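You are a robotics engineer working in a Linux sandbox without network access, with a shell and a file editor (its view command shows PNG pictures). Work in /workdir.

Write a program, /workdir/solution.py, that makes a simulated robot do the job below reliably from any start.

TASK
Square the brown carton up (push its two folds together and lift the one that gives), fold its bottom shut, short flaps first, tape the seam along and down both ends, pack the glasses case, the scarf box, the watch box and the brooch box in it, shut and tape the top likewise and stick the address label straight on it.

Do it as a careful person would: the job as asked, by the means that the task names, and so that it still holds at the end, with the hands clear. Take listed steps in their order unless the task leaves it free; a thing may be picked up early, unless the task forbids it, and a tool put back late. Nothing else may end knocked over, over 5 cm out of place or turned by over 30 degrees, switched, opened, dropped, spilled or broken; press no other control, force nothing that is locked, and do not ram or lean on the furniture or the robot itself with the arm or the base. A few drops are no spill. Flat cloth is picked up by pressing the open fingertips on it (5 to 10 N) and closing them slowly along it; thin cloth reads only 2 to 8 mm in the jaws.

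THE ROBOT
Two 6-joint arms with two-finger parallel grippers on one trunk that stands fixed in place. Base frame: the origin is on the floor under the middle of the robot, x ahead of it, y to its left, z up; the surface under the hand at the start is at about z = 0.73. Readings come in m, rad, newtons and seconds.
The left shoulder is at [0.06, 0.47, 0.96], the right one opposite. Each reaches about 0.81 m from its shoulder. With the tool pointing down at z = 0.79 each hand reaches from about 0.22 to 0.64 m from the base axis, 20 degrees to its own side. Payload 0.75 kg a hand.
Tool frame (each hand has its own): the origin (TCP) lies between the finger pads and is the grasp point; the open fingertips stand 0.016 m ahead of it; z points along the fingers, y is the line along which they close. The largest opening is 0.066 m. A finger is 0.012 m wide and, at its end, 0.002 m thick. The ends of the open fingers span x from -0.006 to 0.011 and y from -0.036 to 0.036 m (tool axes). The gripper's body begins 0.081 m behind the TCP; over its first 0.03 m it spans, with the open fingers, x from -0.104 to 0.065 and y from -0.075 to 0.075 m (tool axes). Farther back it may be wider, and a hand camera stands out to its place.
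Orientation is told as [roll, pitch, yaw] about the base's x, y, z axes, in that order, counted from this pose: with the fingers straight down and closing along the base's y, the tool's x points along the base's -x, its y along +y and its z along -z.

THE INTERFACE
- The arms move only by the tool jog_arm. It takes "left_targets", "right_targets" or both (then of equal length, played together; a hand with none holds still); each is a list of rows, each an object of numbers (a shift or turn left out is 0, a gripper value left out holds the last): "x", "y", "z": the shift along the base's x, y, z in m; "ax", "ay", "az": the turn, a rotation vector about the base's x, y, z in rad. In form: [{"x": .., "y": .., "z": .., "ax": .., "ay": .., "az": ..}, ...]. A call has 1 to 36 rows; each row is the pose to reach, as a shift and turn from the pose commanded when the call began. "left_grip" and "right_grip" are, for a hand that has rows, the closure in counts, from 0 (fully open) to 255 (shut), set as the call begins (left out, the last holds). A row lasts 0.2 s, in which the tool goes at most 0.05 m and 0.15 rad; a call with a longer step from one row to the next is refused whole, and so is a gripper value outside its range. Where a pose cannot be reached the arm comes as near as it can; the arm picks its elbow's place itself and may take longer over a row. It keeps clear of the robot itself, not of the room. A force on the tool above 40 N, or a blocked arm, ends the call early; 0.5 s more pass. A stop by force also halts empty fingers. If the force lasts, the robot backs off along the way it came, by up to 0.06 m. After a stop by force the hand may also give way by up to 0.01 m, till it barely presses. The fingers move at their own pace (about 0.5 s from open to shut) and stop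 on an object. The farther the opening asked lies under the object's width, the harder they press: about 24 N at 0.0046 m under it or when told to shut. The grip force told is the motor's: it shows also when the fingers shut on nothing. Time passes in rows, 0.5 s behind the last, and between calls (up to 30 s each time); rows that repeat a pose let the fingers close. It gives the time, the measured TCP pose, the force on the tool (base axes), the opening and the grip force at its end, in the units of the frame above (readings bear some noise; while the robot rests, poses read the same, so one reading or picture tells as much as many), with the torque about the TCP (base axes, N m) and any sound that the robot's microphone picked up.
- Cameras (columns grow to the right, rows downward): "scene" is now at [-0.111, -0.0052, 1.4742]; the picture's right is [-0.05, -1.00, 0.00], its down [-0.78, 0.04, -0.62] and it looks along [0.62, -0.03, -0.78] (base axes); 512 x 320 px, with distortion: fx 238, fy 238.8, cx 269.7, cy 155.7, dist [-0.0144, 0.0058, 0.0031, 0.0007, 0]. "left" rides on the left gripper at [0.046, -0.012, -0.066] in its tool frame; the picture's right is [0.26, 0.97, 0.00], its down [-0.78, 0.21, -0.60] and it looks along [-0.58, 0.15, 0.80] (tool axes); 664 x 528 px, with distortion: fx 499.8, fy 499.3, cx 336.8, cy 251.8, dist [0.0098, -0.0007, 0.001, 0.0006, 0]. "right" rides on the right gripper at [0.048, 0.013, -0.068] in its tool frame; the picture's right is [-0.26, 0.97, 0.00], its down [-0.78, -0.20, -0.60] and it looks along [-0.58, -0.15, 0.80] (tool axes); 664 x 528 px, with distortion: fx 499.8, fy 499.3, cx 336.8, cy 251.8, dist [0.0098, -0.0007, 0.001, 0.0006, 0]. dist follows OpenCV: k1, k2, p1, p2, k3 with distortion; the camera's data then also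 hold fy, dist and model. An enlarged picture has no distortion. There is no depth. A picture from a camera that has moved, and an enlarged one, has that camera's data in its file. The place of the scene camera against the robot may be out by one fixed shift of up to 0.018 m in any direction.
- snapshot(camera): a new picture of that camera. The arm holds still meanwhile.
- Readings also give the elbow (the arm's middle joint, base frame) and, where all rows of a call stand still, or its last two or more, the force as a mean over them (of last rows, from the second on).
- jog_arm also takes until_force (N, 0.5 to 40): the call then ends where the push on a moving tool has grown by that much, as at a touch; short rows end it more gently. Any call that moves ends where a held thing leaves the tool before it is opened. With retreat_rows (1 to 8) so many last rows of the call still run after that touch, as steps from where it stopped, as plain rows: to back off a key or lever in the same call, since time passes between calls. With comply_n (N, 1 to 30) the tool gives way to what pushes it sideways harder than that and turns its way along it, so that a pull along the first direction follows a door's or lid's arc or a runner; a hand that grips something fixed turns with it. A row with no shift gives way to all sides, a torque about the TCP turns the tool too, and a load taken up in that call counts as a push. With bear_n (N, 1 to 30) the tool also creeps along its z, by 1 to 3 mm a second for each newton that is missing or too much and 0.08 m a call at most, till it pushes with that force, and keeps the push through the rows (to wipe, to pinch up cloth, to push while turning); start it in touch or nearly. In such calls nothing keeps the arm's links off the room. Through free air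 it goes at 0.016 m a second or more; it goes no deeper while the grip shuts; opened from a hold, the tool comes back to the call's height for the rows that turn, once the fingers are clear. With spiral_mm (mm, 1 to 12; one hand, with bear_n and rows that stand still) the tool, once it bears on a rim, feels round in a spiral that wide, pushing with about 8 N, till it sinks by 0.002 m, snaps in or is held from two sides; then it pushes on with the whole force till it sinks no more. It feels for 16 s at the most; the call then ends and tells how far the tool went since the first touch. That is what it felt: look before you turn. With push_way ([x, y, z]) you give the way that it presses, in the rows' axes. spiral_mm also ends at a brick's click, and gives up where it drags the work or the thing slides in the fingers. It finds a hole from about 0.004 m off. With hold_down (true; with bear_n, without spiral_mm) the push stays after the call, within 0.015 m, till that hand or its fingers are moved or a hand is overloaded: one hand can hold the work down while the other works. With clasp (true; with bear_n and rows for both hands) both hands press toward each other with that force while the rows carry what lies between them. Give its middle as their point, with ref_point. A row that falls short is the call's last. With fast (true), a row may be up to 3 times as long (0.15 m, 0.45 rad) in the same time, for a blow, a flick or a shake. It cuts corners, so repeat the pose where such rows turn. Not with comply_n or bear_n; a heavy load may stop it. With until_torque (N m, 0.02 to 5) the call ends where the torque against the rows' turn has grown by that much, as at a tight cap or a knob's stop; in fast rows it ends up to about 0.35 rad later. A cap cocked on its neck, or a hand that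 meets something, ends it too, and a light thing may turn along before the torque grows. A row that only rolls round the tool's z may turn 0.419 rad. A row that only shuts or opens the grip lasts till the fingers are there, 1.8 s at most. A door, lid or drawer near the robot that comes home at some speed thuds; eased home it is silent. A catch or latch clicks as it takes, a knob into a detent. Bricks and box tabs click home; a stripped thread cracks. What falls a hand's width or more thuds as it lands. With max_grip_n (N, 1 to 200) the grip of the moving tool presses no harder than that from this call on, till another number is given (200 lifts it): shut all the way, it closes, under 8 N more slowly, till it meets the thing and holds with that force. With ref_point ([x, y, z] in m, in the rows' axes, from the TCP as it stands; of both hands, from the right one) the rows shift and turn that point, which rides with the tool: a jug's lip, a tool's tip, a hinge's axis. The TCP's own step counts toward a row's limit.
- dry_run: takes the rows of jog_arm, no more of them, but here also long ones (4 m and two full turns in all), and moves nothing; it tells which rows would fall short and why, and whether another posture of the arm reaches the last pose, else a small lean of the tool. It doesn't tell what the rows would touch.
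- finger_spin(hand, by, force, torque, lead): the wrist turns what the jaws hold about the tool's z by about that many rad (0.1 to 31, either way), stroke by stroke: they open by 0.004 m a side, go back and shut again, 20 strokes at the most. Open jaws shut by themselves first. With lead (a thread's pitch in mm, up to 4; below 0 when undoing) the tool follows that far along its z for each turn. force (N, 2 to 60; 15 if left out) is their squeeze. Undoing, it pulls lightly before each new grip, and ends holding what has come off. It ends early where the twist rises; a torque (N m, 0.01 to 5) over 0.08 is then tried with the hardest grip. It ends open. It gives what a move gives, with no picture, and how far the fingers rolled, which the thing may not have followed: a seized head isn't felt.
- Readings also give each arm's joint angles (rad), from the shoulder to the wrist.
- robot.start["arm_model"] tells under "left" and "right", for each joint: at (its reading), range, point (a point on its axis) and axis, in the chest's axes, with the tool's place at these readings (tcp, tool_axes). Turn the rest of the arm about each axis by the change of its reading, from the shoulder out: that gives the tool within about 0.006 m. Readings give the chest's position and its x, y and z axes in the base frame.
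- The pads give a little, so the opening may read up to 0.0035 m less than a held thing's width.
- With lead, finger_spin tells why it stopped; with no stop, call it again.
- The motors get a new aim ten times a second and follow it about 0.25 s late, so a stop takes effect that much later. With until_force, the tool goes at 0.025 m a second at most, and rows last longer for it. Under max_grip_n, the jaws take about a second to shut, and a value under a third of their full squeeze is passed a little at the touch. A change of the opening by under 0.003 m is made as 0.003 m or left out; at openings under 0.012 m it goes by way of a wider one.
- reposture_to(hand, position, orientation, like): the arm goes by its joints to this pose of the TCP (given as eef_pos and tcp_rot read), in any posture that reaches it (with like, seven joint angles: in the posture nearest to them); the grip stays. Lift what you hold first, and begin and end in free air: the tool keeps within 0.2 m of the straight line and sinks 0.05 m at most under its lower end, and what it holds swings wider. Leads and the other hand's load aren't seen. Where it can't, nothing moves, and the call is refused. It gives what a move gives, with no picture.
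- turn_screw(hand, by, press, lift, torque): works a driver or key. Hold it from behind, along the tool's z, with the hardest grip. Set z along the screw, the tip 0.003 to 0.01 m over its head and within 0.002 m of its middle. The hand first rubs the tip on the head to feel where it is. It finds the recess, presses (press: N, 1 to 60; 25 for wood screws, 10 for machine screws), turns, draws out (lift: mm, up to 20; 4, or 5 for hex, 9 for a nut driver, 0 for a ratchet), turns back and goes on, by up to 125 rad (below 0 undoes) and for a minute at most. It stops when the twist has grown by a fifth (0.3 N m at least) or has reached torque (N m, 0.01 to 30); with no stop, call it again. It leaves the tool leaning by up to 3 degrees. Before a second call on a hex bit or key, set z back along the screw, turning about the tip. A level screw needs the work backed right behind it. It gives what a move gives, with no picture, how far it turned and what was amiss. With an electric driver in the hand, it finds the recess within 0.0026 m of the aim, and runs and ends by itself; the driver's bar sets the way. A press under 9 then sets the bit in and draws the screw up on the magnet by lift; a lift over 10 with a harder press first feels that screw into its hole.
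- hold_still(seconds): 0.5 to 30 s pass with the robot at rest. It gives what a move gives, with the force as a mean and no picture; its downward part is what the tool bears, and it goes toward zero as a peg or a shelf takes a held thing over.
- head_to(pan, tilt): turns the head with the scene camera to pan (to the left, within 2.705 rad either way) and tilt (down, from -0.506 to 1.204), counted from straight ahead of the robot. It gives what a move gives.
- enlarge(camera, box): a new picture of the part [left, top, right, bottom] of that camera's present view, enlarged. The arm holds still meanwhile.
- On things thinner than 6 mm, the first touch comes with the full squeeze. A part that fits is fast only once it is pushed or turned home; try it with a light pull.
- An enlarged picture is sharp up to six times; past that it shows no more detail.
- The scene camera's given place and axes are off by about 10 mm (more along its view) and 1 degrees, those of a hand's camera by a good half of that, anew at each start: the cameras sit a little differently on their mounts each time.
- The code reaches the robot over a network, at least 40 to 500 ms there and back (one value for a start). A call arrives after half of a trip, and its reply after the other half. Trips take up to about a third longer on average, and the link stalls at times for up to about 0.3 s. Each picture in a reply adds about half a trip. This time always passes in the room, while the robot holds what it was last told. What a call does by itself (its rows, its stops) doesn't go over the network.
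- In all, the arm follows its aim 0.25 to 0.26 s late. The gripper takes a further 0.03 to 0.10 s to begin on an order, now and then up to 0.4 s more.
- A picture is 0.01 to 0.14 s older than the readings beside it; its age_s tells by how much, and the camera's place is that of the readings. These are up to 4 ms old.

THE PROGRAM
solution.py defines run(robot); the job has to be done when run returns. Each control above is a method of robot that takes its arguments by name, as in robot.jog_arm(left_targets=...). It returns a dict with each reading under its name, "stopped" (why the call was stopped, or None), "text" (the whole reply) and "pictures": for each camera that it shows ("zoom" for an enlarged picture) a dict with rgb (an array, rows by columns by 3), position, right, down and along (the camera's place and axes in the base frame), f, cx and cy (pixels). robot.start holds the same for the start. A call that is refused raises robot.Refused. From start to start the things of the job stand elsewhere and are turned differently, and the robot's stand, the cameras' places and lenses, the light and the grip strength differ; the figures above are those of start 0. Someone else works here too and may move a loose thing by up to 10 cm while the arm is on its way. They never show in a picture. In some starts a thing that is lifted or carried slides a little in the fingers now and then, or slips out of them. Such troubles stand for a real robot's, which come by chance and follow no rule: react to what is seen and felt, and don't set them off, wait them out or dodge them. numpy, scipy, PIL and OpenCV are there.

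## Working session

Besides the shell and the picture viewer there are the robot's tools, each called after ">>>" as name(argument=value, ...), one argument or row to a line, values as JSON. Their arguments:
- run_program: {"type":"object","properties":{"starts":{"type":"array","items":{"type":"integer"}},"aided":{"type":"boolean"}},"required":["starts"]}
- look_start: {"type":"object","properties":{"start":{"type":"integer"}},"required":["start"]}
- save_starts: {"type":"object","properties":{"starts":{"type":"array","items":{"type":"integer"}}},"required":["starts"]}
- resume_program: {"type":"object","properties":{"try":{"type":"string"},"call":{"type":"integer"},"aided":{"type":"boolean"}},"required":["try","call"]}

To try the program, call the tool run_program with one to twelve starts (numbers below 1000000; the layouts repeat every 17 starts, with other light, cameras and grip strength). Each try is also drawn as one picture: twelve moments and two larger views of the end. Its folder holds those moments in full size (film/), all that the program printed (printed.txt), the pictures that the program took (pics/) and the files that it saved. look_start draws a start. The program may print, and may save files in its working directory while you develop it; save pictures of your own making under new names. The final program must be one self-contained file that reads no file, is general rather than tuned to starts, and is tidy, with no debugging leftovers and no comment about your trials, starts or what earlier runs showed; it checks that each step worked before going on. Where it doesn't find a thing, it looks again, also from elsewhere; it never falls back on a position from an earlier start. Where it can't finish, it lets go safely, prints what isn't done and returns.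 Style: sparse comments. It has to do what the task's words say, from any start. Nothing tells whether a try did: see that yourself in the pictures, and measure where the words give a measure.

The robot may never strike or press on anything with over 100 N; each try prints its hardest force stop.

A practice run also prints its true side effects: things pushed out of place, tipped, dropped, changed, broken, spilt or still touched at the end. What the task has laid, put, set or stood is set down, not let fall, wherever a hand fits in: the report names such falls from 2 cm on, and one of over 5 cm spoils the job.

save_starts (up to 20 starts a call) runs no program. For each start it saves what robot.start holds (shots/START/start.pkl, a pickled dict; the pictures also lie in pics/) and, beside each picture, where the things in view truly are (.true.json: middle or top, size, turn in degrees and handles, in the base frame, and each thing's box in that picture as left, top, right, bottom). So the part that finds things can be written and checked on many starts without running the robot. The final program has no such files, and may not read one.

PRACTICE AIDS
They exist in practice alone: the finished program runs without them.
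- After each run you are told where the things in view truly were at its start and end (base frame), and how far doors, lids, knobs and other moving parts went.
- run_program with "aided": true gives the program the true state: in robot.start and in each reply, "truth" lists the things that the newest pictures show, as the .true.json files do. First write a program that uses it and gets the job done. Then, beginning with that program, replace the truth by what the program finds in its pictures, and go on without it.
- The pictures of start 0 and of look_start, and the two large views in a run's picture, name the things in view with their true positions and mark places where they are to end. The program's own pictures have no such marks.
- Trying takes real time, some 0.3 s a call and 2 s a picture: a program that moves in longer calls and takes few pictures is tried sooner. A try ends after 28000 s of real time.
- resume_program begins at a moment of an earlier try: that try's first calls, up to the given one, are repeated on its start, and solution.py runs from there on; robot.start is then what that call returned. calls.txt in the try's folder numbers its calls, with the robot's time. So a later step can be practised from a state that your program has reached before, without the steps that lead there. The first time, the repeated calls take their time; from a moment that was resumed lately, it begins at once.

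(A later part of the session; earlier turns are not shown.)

>>> run_program(
  starts=[84,85,86,87,88,89,90,91,92,93,94,95],
)

```text
start 84: the program ran to its end; ended at 1424 s after 770 calls; force stops 0; side effects: none; picture: runs/129_start84/film.png
truly, at the start (base frame, m): brown carton middle [0.487, -0.145, 0.732], turned -90.0 degrees; glasses case middle [0.426, 0.251, 0.748], turned -81.0 degrees; brown carton inside top [0.442, -0.145, 0.818], turned -90.0 degrees; scarf box middle [0.557, 0.106, 0.745], turned 91.0 degrees; watch box middle [0.367, 0.055, 0.75], turned -88.0 degrees; brooch box middle [0.339, 0.245, 0.744], turned 41.0 degrees; address label middle [0.65, 0.115, 0.805], turned -90.0 degrees; brown carton left bottom flap middle [0.397, -0.11, 0.739], turned to 0.0 degrees (shut 90.0, open 0.0); brown carton front bottom flap middle [0.393, -0.145, 0.732], turned to 0.0 degrees (shut 90.0, open 0.0); phone bridge middle [0.567, 0.295, 0.747], turned -90.0 degrees; brown carton back bottom flap middle [0.393, -0.315, 0.742], turned to 0.0 degrees (shut 90.0, open 0.0); brown carton left wall middle [0.487, -0.11, 0.739], turned to 2.0 degrees (shut 90.0, open 0.0); light bar middle [0.567, 0.359, 0.752], turned 0.0 degrees; light bar middle [0.567, 0.411, 0.752], turned 0.0 degrees; brown carton back wall middle [0.487, -0.315, 0.742], turned to 178.0 degrees (shut 90.0, open 0.0); bar rest middle [0.567, 0.4, 0.736], turned -90.0 degrees
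truly, at the end (base frame, m): brown carton middle [0.381, -0.226, 0.782], turned 154.0 degrees; scarf box middle [0.369, -0.164, 0.752], turned -26.0 degrees; address label middle [0.436, -0.111, 0.835], turned -114.0 degrees; battery pack middle [0.392, 0.49, 0.753], turned -86.0 degrees; purple turntable middle [0.382, 0.655, 0.739], turned -90.0 degrees; red tape gun middle [0.512, -0.569, 0.759], turned 9.0 degrees; side rail middle [0.567, 0.512, 0.747], turned -90.0 degrees; side rail middle [0.567, 0.462, 0.747], turned -90.0 degrees; light bar middle [0.567, 0.411, 0.752], turned 0.0 degrees; bar rest middle [0.567, 0.4, 0.736], turned -90.0 degrees; light bar middle [0.567, 0.359, 0.752], turned 0.0 degrees; orange t-shirt middle [0.59, -0.809, 0.76], its own corners (two of the hem, then the upper outer ends) [[0.604, -0.843, 0.737], [0.607, -0.816, 0.731], [0.675, -0.751, 0.731], [0.489, -0.837, 0.731]], the middle of its top edge [0.572, -0.765, 0.732], 21% lying open; phone bridge middle [0.567, 0.295, 0.747], turned -90.0 degrees
truly, parts that move: brown carton left bottom flap turns from 90 (shut) to 0 (open) degrees: 0 at the start, 0 to 147.8 on the way, 89.7 at the end; brown carton front bottom flap turns from 90 (shut) to 0 (open) degrees: 0 at the start, -1.4 to 90.3 on the way, 90 at the end; brown carton back bottom flap turns from 90 (shut) to 0 (open) degrees: 0 at the start, -2 to 90.3 on the way, 90 at the end; brown carton left wall turns from 90 (shut) to 0 (open) degrees: 2 at the start, 2 to 135 on the way, 88 at the end; brown carton back wall turns from 90 (shut) to 0 (open) degrees: 178 at the start, 45 to 178 on the way, 92 at the end; brown carton right bottom flap turns from 90 (shut) to 0 (open) degrees: -0 at the start, -0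 to 145 on the way, 89.7 at the end; brown carton left top flap turns from 90 (shut) to 0 (open) degrees: 0 at the start, 0 to 126.2 on the way, 90 at the end; brown carton front top flap turns from 90 (shut) to 0 (open) degrees: 0 at the start, -81.2 to 90.3 on the way, 89.9 at the end
Packing on: stopped in row 4 (right hand): the held thing left the tool; the commanded pose is now the measured one
The carton is packed, taped and labelled.

start 85: the program ran to its end; ended at 1542 s after 802 calls; force stops 0; side effects: none; picture: runs/129_start85/film.png
truly, at the start (base frame, m): brown carton middle [0.343, -0.168, 0.732], turned -78.0 degrees; glasses case middle [0.329, 0.08, 0.748], turned -64.0 degrees; brown carton inside top [0.299, -0.177, 0.818], turned -78.0 degrees; scarf box middle [0.525, -0.018, 0.745], turned -105.0 degrees; watch box middle [0.261, 0.271, 0.75], turned 138.0 degrees; brooch box middle [0.442, 0.182, 0.744], turned 65.0 degrees; address label middle [0.556, 0.182, 0.805], turned -104.0 degrees; brown carton left wall middle [0.336, -0.134, 0.739], turned to 2.0 degrees (shut 90.0, open 0.0); brown carton left bottom flap middle [0.248, -0.152, 0.739], turned to 0.0 degrees (shut 90.0, open 0.0); brown carton front bottom flap middle [0.251, -0.187, 0.732], turned to 0.0 degrees (shut 90.0, open 0.0); brown carton left top flap middle [0.424, -0.115, 0.739], turned to 0.0 degrees (shut 90.0, open 0.0); brown carton front top flap middle [0.435, -0.149, 0.732], turned to 0.0 degrees (shut 90.0, open 0.0); brown carton back wall middle [0.378, -0.334, 0.742], turned to 178.0 degrees (shut 90.0, open 0.0); brown carton back bottom flap middle [0.286, -0.354, 0.742], turned to 0.0 degrees (shut 90.0, open 0.0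); brown carton back top flap middle [0.47, -0.315, 0.742], turned to 0.0 degrees (shut 90.0, open 0.0); phone bridge middle [0.467, 0.295, 0.747], turned -90.0 degrees
truly, at the end (base frame, m): brown carton middle [0.39, -0.225, 0.782], turned 154.0 degrees; brooch box middle [0.518, -0.149, 0.751], turned -28.0 degrees; address label middle [0.442, -0.111, 0.835], turned -117.0 degrees; battery pack middle [0.292, 0.49, 0.753], turned -86.0 degrees; side rail middle [0.467, 0.512, 0.747], turned -90.0 degrees; side rail middle [0.467, 0.462, 0.747], turned -90.0 degrees; purple turntable middle [0.282, 0.655, 0.739], turned -90.0 degrees; light bar middle [0.467, 0.411, 0.752], turned 0.0 degrees; bar rest middle [0.467, 0.4, 0.736], turned -90.0 degrees; light bar middle [0.467, 0.359, 0.752], turned 0.0 degrees; orange t-shirt middle [0.49, -0.809, 0.76], its own corners (two of the hem, then the upper outer ends) [[0.503, -0.843, 0.737], [0.507, -0.816, 0.731], [0.575, -0.751, 0.731], [0.389, -0.837, 0.731]], the middle of its top edge [0.472, -0.765, 0.732], 21% lying open; red tape gun middle [0.51, -0.511, 0.759], turned 14.0 degrees; phone bridge middle [0.467, 0.295, 0.747], turned -90.0 degrees; slotted post middle [0.367, 0.89, 0.817], turned -90.0 degrees
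truly, parts that move: brown carton left wall turns from 90 (shut) to 0 (open) degrees: 2 at the start, 2 to 135 on the way, 88.3 at the end; brown carton left bottom flap turns from 90 (shut) to 0 (open) degrees: 0 at the start, 0 to 147.9 on the way, 89.7 at the end; brown carton front bottom flap turns from 90 (shut) to 0 (open) degrees: 0 at the start, -1.4 to 90.3 on the way, 90 at the end; brown carton left top flap turns from 90 (shut) to 0 (open) degrees: 0 at the start, -1.5 to 126.2 on the way, 90 at the end; brown carton front top flap turns from 90 (shut) to 0 (open) degrees: 0 at the start, -83.1 to 90.3 on the way, 89.8 at the end; brown carton back wall turns from 90 (shut) to 0 (open) degrees: 178 at the start, 45 to 178 on the way, 91.7 at the end; brown carton back bottom flap turns from 90 (shut) to 0 (open) degrees: 0 at the start, -1.5 to 90.3 on the way, 90 at the end; brown carton back top flap turns from 90 (shut) to 0 (open) degrees: 0 at the start, -83 to 90.3 on the way, 90.2 at the end
The carton is packed, taped and labelled.

start 86: the program ran to its end; ended at 1743 s after 908 calls; force stops 0; side effects: none; picture: runs/129_start86/film.png
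truly, at the start (base frame, m): brown carton middle [0.437, -0.145, 0.732], turned -90.0 degrees; glasses case middle [0.403, 0.105, 0.748], turned -89.0 degrees; brown carton inside top [0.392, -0.145, 0.818], turned -90.0 degrees; scarf box middle [0.487, 0.105, 0.745], turned -92.0 degrees; watch box middle [0.303, 0.233, 0.75], turned -132.0 degrees; brooch box middle [0.282, 0.145, 0.744], turned -100.0 degrees; address label middle [0.6, 0.115, 0.805], turned -90.0 degrees; brown carton left bottom flap middle [0.347, -0.11, 0.739], turned to 0.0 degrees (shut 90.0, open 0.0); brown carton front bottom flap middle [0.343, -0.145, 0.732], turned to 0.0 degrees (shut 90.0, open 0.0); brown carton left wall middle [0.437, -0.11, 0.739], turned to 2.0 degrees (shut 90.0, open 0.0); brown carton back bottom flap middle [0.343, -0.315, 0.742], turned to 0.0 degrees (shut 90.0, open 0.0); brown carton left top flap middle [0.527, -0.11, 0.739], turned to 0.0 degrees (shut 90.0, open 0.0); brown carton front top flap middle [0.531, -0.145, 0.732], turned to 0.0 degrees (shut 90.0, open 0.0); brown carton back wall middle [0.437, -0.315, 0.742], turned to 178.0 degrees (shut 90.0, open 0.0); brown carton back top flap middle [0.531, -0.315, 0.742], turned to 0.0 degrees (shut 90.0, open 0.0); phone bridge middle [0.517, 0.295, 0.747], turned -90.0 degrees
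truly, at the end (base frame, m): brown carton middle [0.393, -0.232, 0.782], turned 158.0 degrees; brown carton inside top [0.425, -0.151, 0.738], turned 158.0 degrees; scarf box middle [0.371, -0.166, 0.752], turned -22.0 degrees; address label middle [0.447, -0.11, 0.835], turned -110.0 degrees; battery pack middle [0.342, 0.49, 0.753], turned -86.0 degrees; purple turntable middle [0.332, 0.655, 0.739], turned -90.0 degrees; red tape gun middle [0.461, -0.557, 0.759], turned 10.0 degrees; side rail middle [0.517, 0.512, 0.747], turned -90.0 degrees; side rail middle [0.517, 0.462, 0.747], turned -90.0 degrees; light bar middle [0.517, 0.411, 0.752], turned 0.0 degrees; bar rest middle [0.517, 0.4, 0.736], turned -90.0 degrees; light bar middle [0.517, 0.359, 0.752], turned 0.0 degrees; orange t-shirt middle [0.54, -0.809, 0.76], its own corners (two of the hem, then the upper outer ends) [[0.553, -0.843, 0.737], [0.557, -0.816, 0.731], [0.625, -0.751, 0.731], [0.439, -0.837, 0.731]], the middle of its top edge [0.522, -0.765, 0.732], 21% lying open; phone bridge middle [0.517, 0.295, 0.747], turned -90.0 degrees
truly, parts that move: brown carton left bottom flap turns from 90 (shut) to 0 (open) degrees: 0 at the start, 0 to 145.8 on the way, 89.7 at the end; brown carton front bottom flap turns from 90 (shut) to 0 (open) degrees: 0 at the start, -1.5 to 90.3 on the way, 90 at the end; brown carton left wall turns from 90 (shut) to 0 (open) degrees: 2 at the start, 2 to 135 on the way, 88 at the end; brown carton back bottom flap turns from 90 (shut) to 0 (open) degrees: 0 at the start, -1.6 to 90.3 on the way, 90 at the end; brown carton left top flap turns from 90 (shut) to 0 (open) degrees: 0 at the start, 0 to 126.2 on the way, 90 at the end; brown carton front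 top flap turns from 90 (shut) to 0 (open) degrees: 0 at the start, -81.8 to 90.3 on the way, 89.4 at the end; brown carton back wall turns from 90 (shut) to 0 (open) degrees: 178 at the start, 45 to 178 on the way, 92 at the end; brown carton back top flap turns from 90 (shut) to 0 (open) degrees: 0 at the start, -79.6 to 90.3 on the way, 90.3 at the end
Packing on: stopped in row 5 (left hand): the held thing left the tool; the commanded pose is now the measured one
The carton is packed, taped and labelled.

start 87: the program ran to its end; ended at 1427 s after 708 calls; force stops 0; side effects: none; picture: runs/129_start87/film.png
truly, at the start (base frame, m): brown carton middle [0.438, -0.085, 0.732], turned -83.0 degrees; glasses case middle [0.473, 0.186, 0.748], turned -87.0 degrees; brown carton inside top [0.393, -0.09, 0.818], turned -83.0 degrees; scarf box middle [0.594, 0.141, 0.745], turned 84.0 degrees; watch box middle [0.358, 0.124, 0.75], turned -149.0 degrees; brooch box middle [0.435, 0.317, 0.744], turned -166.0 degrees; address label middle [0.686, 0.183, 0.805], turned -101.0 degrees; brown carton left bottom flap middle [0.344, -0.061, 0.739], turned to 0.0 degrees (shut 90.0, open 0.0); brown carton front bottom flap middle [0.344, -0.096, 0.732], turned to 0.0 degrees (shut 90.0, open 0.0); brown carton left wall middle [0.433, -0.05, 0.739], turned to 2.0 degrees (shut 90.0, open 0.0); brown carton back bottom flap middle [0.364, -0.265, 0.742], turned to 0.0 degrees (shut 90.0, open 0.0); brown carton back wall middle [0.458, -0.254, 0.742], turned to 178.0 degrees (shut 90.0, open 0.0); brown carton left top flap middle [0.523, -0.04, 0.739], turned to 0.0 degrees (shut 90.0, open 0.0); brown carton front top flap middle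 [0.531, -0.074, 0.732], turned to 0.0 degrees (shut 90.0, open 0.0); brown carton back top flap middle [0.551, -0.243, 0.742], turned to 0.0 degrees (shut 90.0, open 0.0); phone bridge middle [0.567, 0.345, 0.747], turned -90.0 degrees
truly, at the end (base frame, m): brown carton middle [0.373, -0.229, 0.782], turned 150.0 degrees; brown carton inside top [0.417, -0.154, 0.738], turned 150.0 degrees; scarf box middle [0.37, -0.171, 0.752], turned 152.0 degrees; address label middle [0.438, -0.117, 0.835], turned -120.0 degrees; battery pack middle [0.392, 0.54, 0.753], turned -86.0 degrees; purple turntable middle [0.382, 0.705, 0.739], turned -90.0 degrees; side rail middle [0.567, 0.512, 0.747], turned -90.0 degrees; light bar middle [0.567, 0.461, 0.752], turned 0.0 degrees; side rail middle [0.567, 0.562, 0.747], turned -90.0 degrees; light bar middle [0.567, 0.409, 0.752], turned 0.0 degrees; bar rest middle [0.567, 0.45, 0.736], turned -90.0 degrees; phone bridge middle [0.567, 0.345, 0.747], turned -90.0 degrees; orange t-shirt middle [0.59, -0.759, 0.76], its own corners (two of the hem, then the upper outer ends) [[0.603, -0.793, 0.737], [0.607, -0.766, 0.731], [0.675, -0.701, 0.731], [0.489, -0.787, 0.731]], the middle of its top edge [0.572, -0.715, 0.732], 21% lying open; red tape gun middle [0.533, -0.443, 0.759], turned 24.0 degrees
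truly, parts that move: brown carton left bottom flap turns from 90 (shut) to 0 (open) degrees: 0 at the start, 0 to 147.9 on the way, 89.7 at the end; brown carton front bottom flap turns from 90 (shut) to 0 (open) degrees: 0 at the start, -0.8 to 90.3 on the way, 90 at the end; brown carton left wall turns from 90 (shut) to 0 (open) degrees: 2 at the start, 2 to 135 on the way, 88.3 at the end; brown carton back bottom flap turns from 90 (shut) to 0 (open) degrees: 0 at the start, -1.3 to 90.3 on the way, 90 at the end; brown carton back wall turns from 90 (shut) to 0 (open) degrees: 178 at the start, 45 to 178 on the way, 91.7 at the end; brown carton left top flap turns from 90 (shut) to 0 (open) degrees: 0 at the start, -1.3 to 126.2 on the way, 90 at the end; brown carton front top flap turns from 90 (shut) to 0 (open) degrees: 0 at the start, -85.2 to 90.3 on the way, 90 at the end; brown carton back top flap turns from 90 (shut) to 0 (open) degrees: 0 at the start, -79.7 to 90.3 on the way, 90.3 at the end
The carton is packed, taped and labelled.

start 88: the program ran to its end; ended at 1217 s after 630 calls; force stops 0; side effects: none; picture: runs/129_start88/film.png
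truly, at the start (base frame, m): brown carton middle [0.487, -0.145, 0.732], turned -90.0 degrees; glasses case middle [0.453, 0.105, 0.748], turned -89.0 degrees; brown carton inside top [0.442, -0.145, 0.818], turned -90.0 degrees; scarf box middle [0.537, 0.105, 0.745], turned -92.0 degrees; watch box middle [0.367, 0.055, 0.75], turned -88.0 degrees; brooch box middle [0.39, 0.233, 0.744], turned 113.0 degrees; address label middle [0.65, 0.115, 0.805], turned -90.0 degrees; brown carton front bottom flap middle [0.393, -0.145, 0.732], turned to 0.0 degrees (shut 90.0, open 0.0); brown carton left bottom flap middle [0.397, -0.11, 0.739], turned to 0.0 degrees (shut 90.0, open 0.0); brown carton back bottom flap middle [0.393, -0.315, 0.742], turned to 0.0 degrees (shut 90.0, open 0.0); brown carton left wall middle [0.487, -0.11, 0.739], turned to 2.0 degrees (shut 90.0, open 0.0); brown carton back wall middle [0.487, -0.315, 0.742], turned to 178.0 degrees (shut 90.0, open 0.0); brown carton left top flap middle [0.577, -0.11, 0.739], turned to 0.0 degrees (shut 90.0, open 0.0); brown carton front top flap middle [0.581, -0.145, 0.732], turned to 0.0 degrees (shut 90.0, open 0.0); brown carton back top flap middle [0.581, -0.315, 0.742], turned to 0.0 degrees (shut 90.0, open 0.0)
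truly, at the end (base frame, m): brown carton middle [0.39, -0.237, 0.782], turned 156.0 degrees; brown carton inside top [0.425, -0.158, 0.738], turned 156.0 degrees; scarf box middle [0.372, -0.175, 0.752], turned -24.0 degrees; address label middle [0.449, -0.122, 0.835], turned -112.0 degrees; battery pack middle [0.392, 0.49, 0.753], turned -86.0 degrees; purple turntable middle [0.382, 0.655, 0.739], turned -90.0 degrees; red tape gun middle [0.513, -0.564, 0.759], turned 8.0 degrees; side rail middle [0.567, 0.512, 0.747], turned -90.0 degrees; side rail middle [0.567, 0.462, 0.747], turned -90.0 degrees; light bar middle [0.567, 0.411, 0.752], turned 0.0 degrees; bar rest middle [0.567, 0.4, 0.736], turned -90.0 degrees; light bar middle [0.567, 0.359, 0.752], turned 0.0 degrees; orange t-shirt middle [0.59, -0.809, 0.76], its own corners (two of the hem, then the upper outer ends) [[0.603, -0.843, 0.737], [0.607, -0.816, 0.731], [0.675, -0.751, 0.731], [0.489, -0.837, 0.731]], the middle of its top edge [0.572, -0.765, 0.732], 21% lying open; phone bridge middle [0.567, 0.295, 0.747], turned -90.0 degrees
truly, parts that move: brown carton front bottom flap turns from 90 (shut) to 0 (open) degrees: 0 at the start, -7.1 to 90.4 on the way, 90 at the end; brown carton left bottom flap turns from 90 (shut) to 0 (open) degrees: 0 at the start, 0 to 147.5 on the way, 89.7 at the end; brown carton back bottom flap turns from 90 (shut) to 0 (open) degrees: 0 at the start, -8.5 to 90.4 on the way, 90 at the end; brown carton left wall turns from 90 (shut) to 0 (open) degrees: 2 at the start, 2 to 135 on the way, 89.8 at the end; brown carton back wall turns from 90 (shut) to 0 (open) degrees: 178 at the start, 45 to 178 on the way, 90.2 at the end; brown carton left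 top flap turns from 90 (shut) to 0 (open) degrees: 0 at the start, -1.2 to 126.1 on the way, 90 at the end; brown carton front top flap turns from 90 (shut) to 0 (open) degrees: 0 at the start, -83.2 to 90.3 on the way, 90.1 at the end; brown carton back top flap turns from 90 (shut) to 0 (open) degrees: 0 at the start, -77.8 to 90.3 on the way, 90.2 at the end
The carton is packed, taped and labelled.

start 89: the program ran to its end; ended at 1375 s after 614 calls; force stops 0; side effects: none; picture: runs/129_start89/film.png
truly, at the start (base frame, m): brown carton middle [0.379, -0.094, 0.732], turned -95.0 degrees; glasses case middle [0.4, 0.134, 0.748], turned -91.0 degrees; brown carton inside top [0.335, -0.09, 0.818], turned -95.0 degrees; scarf box middle [0.497, 0.223, 0.745], turned 97.0 degrees; watch box middle [0.313, 0.092, 0.75], turned -47.0 degrees; brooch box middle [0.367, 0.29, 0.744], turned 105.0 degrees; address label middle [0.609, 0.095, 0.805], turned -60.0 degrees; brown carton front bottom flap middle [0.286, -0.085, 0.732], turned to 0.0 degrees (shut 90.0, open 0.0); brown carton left bottom flap middle [0.293, -0.051, 0.739], turned to 0.0 degrees (shut 90.0, open 0.0); brown carton left wall middle [0.382, -0.059, 0.739], turned to 2.0 degrees (shut 90.0, open 0.0); brown carton back bottom flap middle [0.269, -0.255, 0.742], turned to 0.0 degrees (shut 90.0, open 0.0); brown carton back wall middle [0.363, -0.264, 0.742], turned to 178.0 degrees (shut 90.0, open 0.0); brown carton front top flap middle [0.472, -0.103, 0.732], turned to 0.0 degrees (shut 90.0, open 0.0); brown carton left top flap middle [0.472, -0.068, 0.739], turned to 0.0 degrees (shut 90.0, open 0.0); phone bridge middle [0.517, 0.345, 0.747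], turned -90.0 degrees; brown carton back top flap middle [0.456, -0.272, 0.742], turned to 0.0 degrees (shut 90.0, open 0.0)
truly, at the end (base frame, m): brown carton middle [0.389, -0.229, 0.782], turned 155.0 degrees; scarf box middle [0.374, -0.167, 0.752], turned -24.0 degrees; address label middle [0.446, -0.114, 0.835], turned -115.0 degrees; battery pack middle [0.342, 0.54, 0.753], turned -86.0 degrees; side rail middle [0.517, 0.512, 0.747], turned -90.0 degrees; light bar middle [0.517, 0.461, 0.752], turned 0.0 degrees; side rail middle [0.517, 0.562, 0.747], turned -90.0 degrees; purple turntable middle [0.332, 0.705, 0.739], turned -90.0 degrees; light bar middle [0.517, 0.409, 0.752], turned 0.0 degrees; bar rest middle [0.517, 0.45, 0.736], turned -90.0 degrees; orange t-shirt middle [0.54, -0.759, 0.76], its own corners (two of the hem, then the upper outer ends) [[0.553, -0.793, 0.737], [0.557, -0.766, 0.731], [0.625, -0.701, 0.731], [0.439, -0.787, 0.731]], the middle of its top edge [0.522, -0.715, 0.732], 21% lying open; phone bridge middle [0.517, 0.345, 0.747], turned -90.0 degrees; red tape gun middle [0.542, -0.463, 0.759], turned 17.0 degrees
truly, parts that move: brown carton front bottom flap turns from 90 (shut) to 0 (open) degrees: 0 at the start, -0.4 to 90.4 on the way, 90 at the end; brown carton left bottom flap turns from 90 (shut) to 0 (open) degrees: 0 at the start, 0 to 148.1 on the way, 89.7 at the end; brown carton left wall turns from 90 (shut) to 0 (open) degrees: 2 at the start, 2 to 135 on the way, 89.1 at the end; brown carton back bottom flap turns from 90 (shut) to 0 (open) degrees: 0 at the start, 0 to 90.4 on the way, 90 at the end; brown carton back wall turns from 90 (shut) to 0 (open) degrees: 178 at the start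, 45 to 178 on the way, 90.9 at the end; brown carton front top flap turns from 90 (shut) to 0 (open) degrees: 0 at the start, -83.4 to 90.3 on the way, 90 at the end; brown carton left top flap turns from 90 (shut) to 0 (open) degrees: 0 at the start, 0 to 126.2 on the way, 90 at the end; brown carton back top flap turns from 90 (shut) to 0 (open) degrees: 0 at the start, -81 to 90.3 on the way, 90.2 at the end
The carton is packed, taped and labelled.

start 90: the program ran to its end; ended at 323 s after 165 calls; force stops 0; side effects: none; picture: runs/129_start90/film.png
truly, at the start (base frame, m): brown carton middle [0.487, -0.145, 0.732], turned -90.0 degrees; glasses case middle [0.453, 0.105, 0.748], turned -89.0 degrees; brown carton inside top [0.442, -0.145, 0.818], turned -90.0 degrees; scarf box middle [0.537, 0.105, 0.745], turned -92.0 degrees; watch box middle [0.367, 0.055, 0.75], turned -88.0 degrees; brooch box middle [0.369, 0.221, 0.744], turned -39.0 degrees; address label middle [0.65, 0.115, 0.805], turned -90.0 degrees; brown carton left bottom flap middle [0.397, -0.11, 0.739], turned to 0.0 degrees (shut 90.0, open 0.0); brown carton front bottom flap middle [0.393, -0.145, 0.732], turned to 0.0 degrees (shut 90.0, open 0.0); brown carton left wall middle [0.487, -0.11, 0.739], turned to 2.0 degrees (shut 90.0, open 0.0); brown carton back bottom flap middle [0.393, -0.315, 0.742], turned to 0.0 degrees (shut 90.0, open 0.0); brown carton back wall middle [0.487, -0.315, 0.742], turned to 178.0 degrees (shut 90.0, open 0.0); brown carton left top flap middle [0.577, -0.11, 0.739], turned to 0.0 degrees (shut 90.0, open 0.0); brown carton front top flap middle [0.581, -0.145, 0.732], turned to 0.0 degrees (shut 90.0, open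 0.0); brown carton back top flap middle [0.581, -0.315, 0.742], turned to 0.0 degrees (shut 90.0, open 0.0); phone bridge middle [0.567, 0.295, 0.747], turned -90.0 degrees
truly, at the end (base frame, m): brown carton middle [0.371, -0.377, 0.866], turned -5.0 degrees; glasses case middle [0.453, 0.105, 0.748], turned -89.0 degrees; brown carton inside top [0.377, -0.29, 0.911], turned -5.0 degrees; scarf box middle [0.537, 0.105, 0.745], turned -92.0 degrees; watch box middle [0.367, 0.055, 0.75], turned -88.0 degrees; brooch box middle [0.369, 0.221, 0.744], turned -39.0 degrees; address label middle [0.65, 0.115, 0.805], turned -90.0 degrees; battery pack middle [0.392, 0.49, 0.753], turned -86.0 degrees; brown carton front bottom flap middle [0.373, -0.343, 0.943], turned to 53.0 degrees (shut 90.0, open 0.0); purple turntable middle [0.382, 0.655, 0.739], turned -90.0 degrees; red tape gun middle [0.501, -0.566, 0.759], turned 10.0 degrees; side rail middle [0.567, 0.512, 0.747], turned -90.0 degrees; side rail middle [0.567, 0.462, 0.747], turned -90.0 degrees; brown carton left bottom flap middle [0.302, -0.286, 0.913], turned to 90.0 degrees (shut 90.0, open 0.0); brown carton front top flap middle [0.371, -0.375, 0.773], turned to 2.1 degrees (shut 90.0, open 0.0); light bar middle [0.567, 0.411, 0.752], turned 0.0 degrees
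truly, parts that move: brown carton left bottom flap turns from 90 (shut) to 0 (open) degrees: 0 at the start, 0 to 147.9 on the way, 90 at the end; brown carton front bottom flap turns from 90 (shut) to 0 (open) degrees: 0 at the start, -0.9 to 90.3 on the way, 53 at the end; brown carton left wall turns from 90 (shut) to 0 (open) degrees: 2 at the start, 2 to 135 on the way, 87.7 at the end; brown carton back bottom flap turns from 90 (shut) to 0 (open) degrees: 0 at the start, -0.6 to 14.4 on the way, 2.5 at the end; brown carton back wall turns from 90 (shut) to 0 (open) degrees: 178 at the start, 45 to 178 on the way, 92.3 at the end; brown carton left top flap turns from 90 (shut) to 0 (open) degrees: 0 at the start, 0 to 0 on the way, 0 at the end; brown carton front top flap turns from 90 (shut) to 0 (open) degrees: 0 at the start, 0 to 4.1 on the way, 2.1 at the end; brown carton back top flap turns from 90 (shut) to 0 (open) degrees: 0 at the start, -1.6 to 1.3 on the way, -0.8 at the end
Trouble: a long flap does not go down
Trouble: a long flap does not go down
Trouble: a long flap does not go down
Not done: shut and tape the bottom; turn it upright; spread the top's long flaps; pack the four things; turn it for taping; fold the top's short flaps; shut and tape the top; stick the label on

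start 91: the program ran to its end; ended at 1390 s after 799 calls; force stops 0; side effects: none; picture: runs/129_start91/film.png
truly, at the start (base frame, m): brown carton middle [0.487, -0.145, 0.732], turned -90.0 degrees; glasses case middle [0.453, 0.105, 0.748], turned -89.0 degrees; brown carton inside top [0.442, -0.145, 0.818], turned -90.0 degrees; scarf box middle [0.554, 0.086, 0.745], turned -89.0 degrees; watch box middle [0.367, 0.055, 0.75], turned -88.0 degrees; brooch box middle [0.336, 0.226, 0.744], turned 38.0 degrees; address label middle [0.65, 0.115, 0.805], turned -90.0 degrees; brown carton front bottom flap middle [0.393, -0.145, 0.732], turned to 0.0 degrees (shut 90.0, open 0.0); brown carton left bottom flap middle [0.397, -0.11, 0.739], turned to 0.0 degrees (shut 90.0, open 0.0); brown carton back bottom flap middle [0.393, -0.315, 0.742], turned to 0.0 degrees (shut 90.0, open 0.0); brown carton left wall middle [0.487, -0.11, 0.739], turned to 2.0 degrees (shut 90.0, open 0.0); brown carton back wall middle [0.487, -0.315, 0.742], turned to 178.0 degrees (shut 90.0, open 0.0); brown carton left top flap middle [0.577, -0.11, 0.739], turned to 0.0 degrees (shut 90.0, open 0.0); brown carton front top flap middle [0.581, -0.145, 0.732], turned to 0.0 degrees (shut 90.0, open 0.0); brown carton back top flap middle [0.581, -0.315, 0.742], turned to 0.0 degrees (shut 90.0, open 0.0); phone bridge middle [0.567, 0.295, 0.747], turned -90.0 degrees
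truly, at the end (base frame, m): brown carton middle [0.382, -0.239, 0.782], turned 156.0 degrees; brown carton inside top [0.417, -0.159, 0.738], turned 156.0 degrees; scarf box middle [0.369, -0.181, 0.752], turned 159.0 degrees; address label middle [0.438, -0.116, 0.835], turned -110.0 degrees; battery pack middle [0.392, 0.49, 0.753], turned -86.0 degrees; purple turntable middle [0.382, 0.655, 0.739], turned -90.0 degrees; side rail middle [0.567, 0.512, 0.747], turned -90.0 degrees; side rail middle [0.567, 0.462, 0.747], turned -90.0 degrees; light bar middle [0.567, 0.411, 0.752], turned 0.0 degrees; red tape gun middle [0.532, -0.56, 0.759], turned 13.0 degrees; bar rest middle [0.567, 0.4, 0.736], turned -90.0 degrees; light bar middle [0.567, 0.359, 0.752], turned 0.0 degrees; phone bridge middle [0.567, 0.295, 0.747], turned -90.0 degrees; orange t-shirt middle [0.59, -0.809, 0.76], its own corners (two of the hem, then the upper outer ends) [[0.603, -0.843, 0.737], [0.607, -0.816, 0.731], [0.675, -0.751, 0.731], [0.489, -0.837, 0.731]], the middle of its top edge [0.572, -0.765, 0.732], 21% lying open
truly, parts that move: brown carton front bottom flap turns from 90 (shut) to 0 (open) degrees: 0 at the start, -1.4 to 90.4 on the way, 90 at the end; brown carton left bottom flap turns from 90 (shut) to 0 (open) degrees: 0 at the start, 0 to 147.7 on the way, 89.7 at the end; brown carton back bottom flap turns from 90 (shut) to 0 (open) degrees: 0 at the start, -1.5 to 90.4 on the way, 90 at the end; brown carton left wall turns from 90 (shut) to 0 (open) degrees: 2 at the start, 2 to 135 on the way, 88.7 at the end; brown carton back wall turns from 90 (shut) to 0 (open) degrees: 178 at the start, 45 to 178 on the way, 91.3 at the end; brown carton left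 top flap turns from 90 (shut) to 0 (open) degrees: 0 at the start, -1.5 to 126.2 on the way, 90 at the end; brown carton front top flap turns from 90 (shut) to 0 (open) degrees: 0 at the start, -85.1 to 90.3 on the way, 90.1 at the end; brown carton back top flap turns from 90 (shut) to 0 (open) degrees: 0 at the start, -83.6 to 90.3 on the way, 90.2 at the end
Packing on: stopped in row 17 (left hand): the held thing left the tool; the commanded pose is now the measured one
The carton is packed, taped and labelled.

start 92: the program ran to its end; ended at 1175 s after 666 calls; force stops 0; side effects: none; picture: runs/129_start92/film.png
truly, at the start (base frame, m): glasses case middle [0.357, 0.092, 0.748], turned -89.0 degrees; brown carton inside top [0.258, -0.192, 0.818], turned -76.0 degrees; scarf box middle [0.433, 0.111, 0.745], turned -85.0 degrees; watch box middle [0.274, 0.158, 0.75], turned 4.0 degrees; brooch box middle [0.34, 0.301, 0.744], turned -82.0 degrees; address label middle [0.531, 0.078, 0.805], turned -76.0 degrees; brown carton back top flap middle [0.433, -0.324, 0.742], turned to 0.0 degrees (shut 90.0, open 0.0); brown carton back wall middle [0.342, -0.347, 0.742], turned to 178.0 degrees (shut 90.0, open 0.0); red tape gun middle [0.418, -0.519, 0.759], turned 20.0 degrees; leaflet middle [0.711, -0.334, 0.863], turned -92.0 degrees; brown carton front top flap middle [0.392, -0.159, 0.732], turned to 0.0 degrees (shut 90.0, open 0.0); brown carton left top flap middle [0.38, -0.126, 0.739], turned to 0.0 degrees (shut 90.0, open 0.0); brown carton back bottom flap middle [0.251, -0.369, 0.742], turned to 0.0 degrees (shut 90.0, open 0.0); brown carton left wall middle [0.293, -0.148, 0.739], turned to 2.0 degrees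 (shut 90.0, open 0.0); label feeder middle [0.556, 0.084, 0.767], turned -76.0 degrees; phone bridge middle [0.467, 0.295, 0.747], turned -90.0 degrees
truly, at the end (base frame, m): brown carton middle [0.383, -0.232, 0.782], turned 154.0 degrees; brown carton inside top [0.421, -0.155, 0.738], turned 154.0 degrees; scarf box middle [0.362, -0.168, 0.752], turned 154.0 degrees; address label middle [0.437, -0.119, 0.835], turned -116.0 degrees; battery pack middle [0.292, 0.49, 0.753], turned -86.0 degrees; side rail middle [0.467, 0.512, 0.747], turned -90.0 degrees; side rail middle [0.467, 0.462, 0.747], turned -90.0 degrees; purple turntable middle [0.282, 0.655, 0.739], turned -90.0 degrees; light bar middle [0.467, 0.411, 0.752], turned 0.0 degrees; red tape gun middle [0.427, -0.524, 0.759], turned 20.0 degrees; bar rest middle [0.467, 0.4, 0.736], turned -90.0 degrees; light bar middle [0.467, 0.359, 0.752], turned 0.0 degrees; orange t-shirt middle [0.49, -0.809, 0.76], its own corners (two of the hem, then the upper outer ends) [[0.503, -0.843, 0.737], [0.507, -0.816, 0.731], [0.575, -0.751, 0.731], [0.389, -0.837, 0.731]], the middle of its top edge [0.472, -0.765, 0.732], 21% lying open; phone bridge middle [0.467, 0.295, 0.747], turned -90.0 degrees; slotted post middle [0.367, 0.89, 0.817], turned -90.0 degrees
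truly, parts that move: brown carton back top flap turns from 90 (shut) to 0 (open) degrees: 0 at the start, -83.2 to 90.3 on the way, 90.2 at the end; brown carton back wall turns from 90 (shut) to 0 (open) degrees: 178 at the start, 45 to 178 on the way, 90.7 at the end; brown carton front top flap turns from 90 (shut) to 0 (open) degrees: 0 at the start, -81.7 to 90.3 on the way, 90 at the end; brown carton left top flap turns from 90 (shut) to 0 (open) degrees: 0 at the start, 0 to 124.7 on the way, 90 at the end; brown carton back bottom flap turns from 90 (shut) to 0 (open) degrees: 0 at the start, -1.3 to 90.4 on the way, 90 at the end; brown carton left wall turns from 90 (shut) to 0 (open) degrees: 2 at the start, 2 to 135 on the way, 89.3 at the end; brown carton left bottom flap turns from 90 (shut) to 0 (open) degrees: 0 at the start, 0 to 147.7 on the way, 89.7 at the end; brown carton front bottom flap turns from 90 (shut) to 0 (open) degrees: 0 at the start, -1.1 to 90.3 on the way, 90 at the end
The carton is packed, taped and labelled.

start 93: the program ran to its end; ended at 1149 s after 649 calls; force stops 0; side effects: none; picture: runs/129_start93/film.png
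truly, at the start (base frame, m): brown carton middle [0.487, -0.145, 0.732], turned -90.0 degrees; glasses case middle [0.451, 0.083, 0.748], turned 80.0 degrees; brown carton inside top [0.442, -0.145, 0.818], turned -90.0 degrees; scarf box middle [0.565, 0.132, 0.745], turned 87.0 degrees; watch box middle [0.367, 0.055, 0.75], turned -88.0 degrees; brooch box middle [0.34, 0.246, 0.744], turned -116.0 degrees; address label middle [0.65, 0.115, 0.805], turned -90.0 degrees; brown carton left bottom flap middle [0.397, -0.11, 0.739], turned to 0.0 degrees (shut 90.0, open 0.0); brown carton front bottom flap middle [0.393, -0.145, 0.732], turned to 0.0 degrees (shut 90.0, open 0.0); brown carton left wall middle [0.487, -0.11, 0.739], turned to 2.0 degrees (shut 90.0, open 0.0); phone bridge middle [0.567, 0.295, 0.747], turned -90.0 degrees; brown carton back bottom flap middle [0.393, -0.315, 0.742], turned to 0.0 degrees (shut 90.0, open 0.0); light bar middle [0.567, 0.359, 0.752], turned 0.0 degrees; brown carton back wall middle [0.487, -0.315, 0.742], turned to 178.0 degrees (shut 90.0, open 0.0); label feeder middle [0.676, 0.115, 0.767], turned -90.0 degrees; brown carton left top flap middle [0.577, -0.11, 0.739], turned to 0.0 degrees (shut 90.0, open 0.0)
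truly, at the end (base frame, m): brown carton middle [0.395, -0.237, 0.782], turned 157.0 degrees; brown carton inside top [0.429, -0.158, 0.738], turned 157.0 degrees; scarf box middle [0.378, -0.179, 0.752], turned 158.0 degrees; address label middle [0.446, -0.119, 0.835], turned -111.0 degrees; battery pack middle [0.392, 0.49, 0.753], turned -86.0 degrees; purple turntable middle [0.382, 0.655, 0.739], turned -90.0 degrees; red tape gun middle [0.517, -0.568, 0.759], turned 10.0 degrees; side rail middle [0.567, 0.512, 0.747], turned -90.0 degrees; side rail middle [0.567, 0.462, 0.747], turned -90.0 degrees; light bar middle [0.567, 0.411, 0.752], turned 0.0 degrees; bar rest middle [0.567, 0.4, 0.736], turned -90.0 degrees; light bar middle [0.567, 0.359, 0.752], turned 0.0 degrees; phone bridge middle [0.567, 0.295, 0.747], turned -90.0 degrees; orange t-shirt middle [0.59, -0.809, 0.76], its own corners (two of the hem, then the upper outer ends) [[0.603, -0.843, 0.737], [0.607, -0.816, 0.731], [0.675, -0.751, 0.731], [0.489, -0.837, 0.731]], the middle of its top edge [0.572, -0.765, 0.732], 21% lying open
truly, parts that move: brown carton left bottom flap turns from 90 (shut) to 0 (open) degrees: 0 at the start, 0 to 148.1 on the way, 89.7 at the end; brown carton front bottom flap turns from 90 (shut) to 0 (open) degrees: 0 at the start, -1.2 to 90.5 on the way, 90 at the end; brown carton left wall turns from 90 (shut) to 0 (open) degrees: 2 at the start, 2 to 135 on the way, 90.5 at the end; brown carton back bottom flap turns from 90 (shut) to 0 (open) degrees: 0 at the start, -1.5 to 90.6 on the way, 90 at the end; brown carton back wall turns from 90 (shut) to 0 (open) degrees: 178 at the start, 45 to 178 on the way, 89.5 at the end; brown carton left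 top flap turns from 90 (shut) to 0 (open) degrees: 0 at the start, -1.4 to 126.1 on the way, 90 at the end; brown carton right bottom flap turns from 90 (shut) to 0 (open) degrees: -0 at the start, -0 to 148.3 on the way, 90 at the end; brown carton front top flap turns from 90 (shut) to 0 (open) degrees: 0 at the start, -84.7 to 90.3 on the way, 90.1 at the end
The carton is packed, taped and labelled.

start 94: the program ran to its end; ended at 1336 s after 720 calls; force stops 0; side effects: none; picture: runs/129_start94/film.png
truly, at the start (base frame, m): brown carton middle [0.421, -0.106, 0.732], turned -63.0 degrees; glasses case middle [0.422, 0.194, 0.748], turned -94.0 degrees; brown carton inside top [0.381, -0.126, 0.818], turned -63.0 degrees; scarf box middle [0.526, 0.178, 0.745], turned 94.0 degrees; watch box middle [0.317, 0.079, 0.75], turned 25.0 degrees; brooch box middle [0.319, 0.221, 0.744], turned -66.0 degrees; address label middle [0.616, 0.109, 0.805], turned -83.0 degrees; brown carton left bottom flap middle [0.325, -0.115, 0.739], turned to 0.0 degrees (shut 90.0, open 0.0); brown carton front bottom flap middle [0.338, -0.148, 0.732], turned to 0.0 degrees (shut 90.0, open 0.0); brown carton left wall middle [0.405, -0.074, 0.739], turned to 2.0 degrees (shut 90.0, open 0.0); brown carton left top flap middle [0.486, -0.034, 0.739], turned to 0.0 degrees (shut 90.0, open 0.0); brown carton back bottom flap middle [0.414, -0.3, 0.742], turned to 0.0 degrees (shut 90.0, open 0.0); brown carton front top flap middle [0.505, -0.063, 0.732], turned to 0.0 degrees (shut 90.0, open 0.0); brown carton back wall middle [0.498, -0.257, 0.742], turned to 178.0 degrees (shut 90.0, open 0.0); brown carton back top flap middle [0.582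, -0.215, 0.742], turned to 0.0 degrees (shut 90.0, open 0.0); phone bridge middle [0.517, 0.345, 0.747], turned -90.0 degrees
truly, at the end (base frame, m): brown carton middle [0.39, -0.249, 0.782], turned 156.0 degrees; scarf box middle [0.373, -0.187, 0.752], turned -25.0 degrees; address label middle [0.446, -0.128, 0.835], turned -111.0 degrees; battery pack middle [0.342, 0.54, 0.753], turned -86.0 degrees; side rail middle [0.517, 0.512, 0.747], turned -90.0 degrees; light bar middle [0.517, 0.461, 0.752], turned 0.0 degrees; side rail middle [0.517, 0.562, 0.747], turned -90.0 degrees; light bar middle [0.517, 0.409, 0.752], turned 0.0 degrees; bar rest middle [0.517, 0.45, 0.736], turned -90.0 degrees; purple turntable middle [0.332, 0.705, 0.739], turned -90.0 degrees; orange t-shirt middle [0.54, -0.759, 0.76], its own corners (two of the hem, then the upper outer ends) [[0.553, -0.793, 0.737], [0.557, -0.766, 0.731], [0.625, -0.701, 0.731], [0.439, -0.787, 0.731]], the middle of its top edge [0.522, -0.715, 0.732], 21% lying open; phone bridge middle [0.517, 0.345, 0.747], turned -90.0 degrees; red tape gun middle [0.518, -0.475, 0.759], turned 17.0 degrees
truly, parts that move: brown carton left bottom flap turns from 90 (shut) to 0 (open) degrees: 0 at the start, 0 to 147.5 on the way, 89.7 at the end; brown carton front bottom flap turns from 90 (shut) to 0 (open) degrees: 0 at the start, -0.8 to 90.3 on the way, 90 at the end; brown carton left wall turns from 90 (shut) to 0 (open) degrees: 2 at the start, 2 to 135 on the way, 89.3 at the end; brown carton left top flap turns from 90 (shut) to 0 (open) degrees: 0 at the start, 0 to 126.2 on the way, 90 at the end; brown carton back bottom flap turns from 90 (shut) to 0 (open) degrees: 0 at the start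, -1.5 to 90.3 on the way, 90 at the end; brown carton front top flap turns from 90 (shut) to 0 (open) degrees: 0 at the start, -83.4 to 90.3 on the way, 89.8 at the end; brown carton back wall turns from 90 (shut) to 0 (open) degrees: 178 at the start, 45 to 178 on the way, 90.7 at the end; brown carton back top flap turns from 90 (shut) to 0 (open) degrees: 0 at the start, -83.4 to 90.3 on the way, 90.2 at the end
The carton is packed, taped and labelled.

start 95: the program ran to its end; ended at 1255 s after 698 calls; force stops 0; side effects: none; picture: runs/129_start95/film.png
truly, at the start (base frame, m): brown carton middle [0.474, -0.123, 0.732], turned -88.0 degrees; glasses case middle [0.405, 0.118, 0.748], turned -89.0 degrees; brown carton inside top [0.43, -0.125, 0.818], turned -88.0 degrees; scarf box middle [0.506, 0.125, 0.745], turned -87.0 degrees; watch box middle [0.312, 0.147, 0.75], turned -97.0 degrees; brooch box middle [0.47, 0.269, 0.744], turned 126.0 degrees; address label middle [0.632, 0.178, 0.805], turned -73.0 degrees; brown carton front bottom flap middle [0.381, -0.126, 0.732], turned to 0.0 degrees (shut 90.0, open 0.0); brown carton left bottom flap middle [0.383, -0.091, 0.739], turned to 0.0 degrees (shut 90.0, open 0.0); brown carton back bottom flap middle [0.386, -0.296, 0.742], turned to 0.0 degrees (shut 90.0, open 0.0); brown carton left wall middle [0.473, -0.088, 0.739], turned to 2.0 degrees (shut 90.0, open 0.0); brown carton back wall middle [0.48, -0.293, 0.742], turned to 178.0 degrees (shut 90.0, open 0.0); brown carton left top flap middle [0.563, -0.085, 0.739], turned to 0.0 degrees (shut 90.0, open 0.0); brown carton front top flap middle [0.568, -0.12, 0.732], turned to 0.0 degrees (shut 90.0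, open 0.0); phone bridge middle [0.517, 0.345, 0.747], turned -90.0 degrees; brown carton back top flap middle [0.574, -0.29, 0.742], turned to 0.0 degrees (shut 90.0, open 0.0)
truly, at the end (base frame, m): brown carton middle [0.398, -0.223, 0.782], turned 153.0 degrees; brooch box middle [0.536, -0.153, 0.751], turned -116.0 degrees; address label middle [0.457, -0.109, 0.835], turned -117.0 degrees; battery pack middle [0.342, 0.54, 0.753], turned -86.0 degrees; side rail middle [0.517, 0.512, 0.747], turned -90.0 degrees; light bar middle [0.517, 0.461, 0.752], turned 0.0 degrees; side rail middle [0.517, 0.562, 0.747], turned -90.0 degrees; light bar middle [0.517, 0.409, 0.752], turned 0.0 degrees; bar rest middle [0.517, 0.45, 0.736], turned -90.0 degrees; purple turntable middle [0.332, 0.705, 0.739], turned -90.0 degrees; red tape gun middle [0.496, -0.501, 0.759], turned 16.0 degrees; orange t-shirt middle [0.54, -0.759, 0.76], its own corners (two of the hem, then the upper outer ends) [[0.553, -0.793, 0.737], [0.557, -0.766, 0.731], [0.625, -0.701, 0.731], [0.439, -0.787, 0.731]], the middle of its top edge [0.522, -0.715, 0.732], 21% lying open; phone bridge middle [0.517, 0.345, 0.747], turned -90.0 degrees
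truly, parts that move: brown carton front bottom flap turns from 90 (shut) to 0 (open) degrees: 0 at the start, -1.7 to 90.3 on the way, 90 at the end; brown carton left bottom flap turns from 90 (shut) to 0 (open) degrees: 0 at the start, 0 to 147.5 on the way, 89.7 at the end; brown carton back bottom flap turns from 90 (shut) to 0 (open) degrees: 0 at the start, -1.5 to 90.3 on the way, 90 at the end; brown carton left wall turns from 90 (shut) to 0 (open) degrees: 2 at the start, 2 to 135 on the way, 90.5 at the end; brown carton back wall turns from 90 (shut) to 0 (open) degrees: 178 at the start, 45 to 178 on the way, 89.5 at the end; brown carton left top flap turns from 90 (shut) to 0 (open) degrees: 0 at the start, 0 to 124.1 on the way, 90 at the end; brown carton front top flap turns from 90 (shut) to 0 (open) degrees: 0 at the start, -84.6 to 90.3 on the way, 90 at the end; brown carton back top flap turns from 90 (shut) to 0 (open) degrees: 0 at the start, -85.1 to 90.3 on the way, 90.3 at the end
Packing on: stopped in row 5 (left hand): the held thing left the tool; the commanded pose is now the measured one
The carton is packed, taped and labelled.
```

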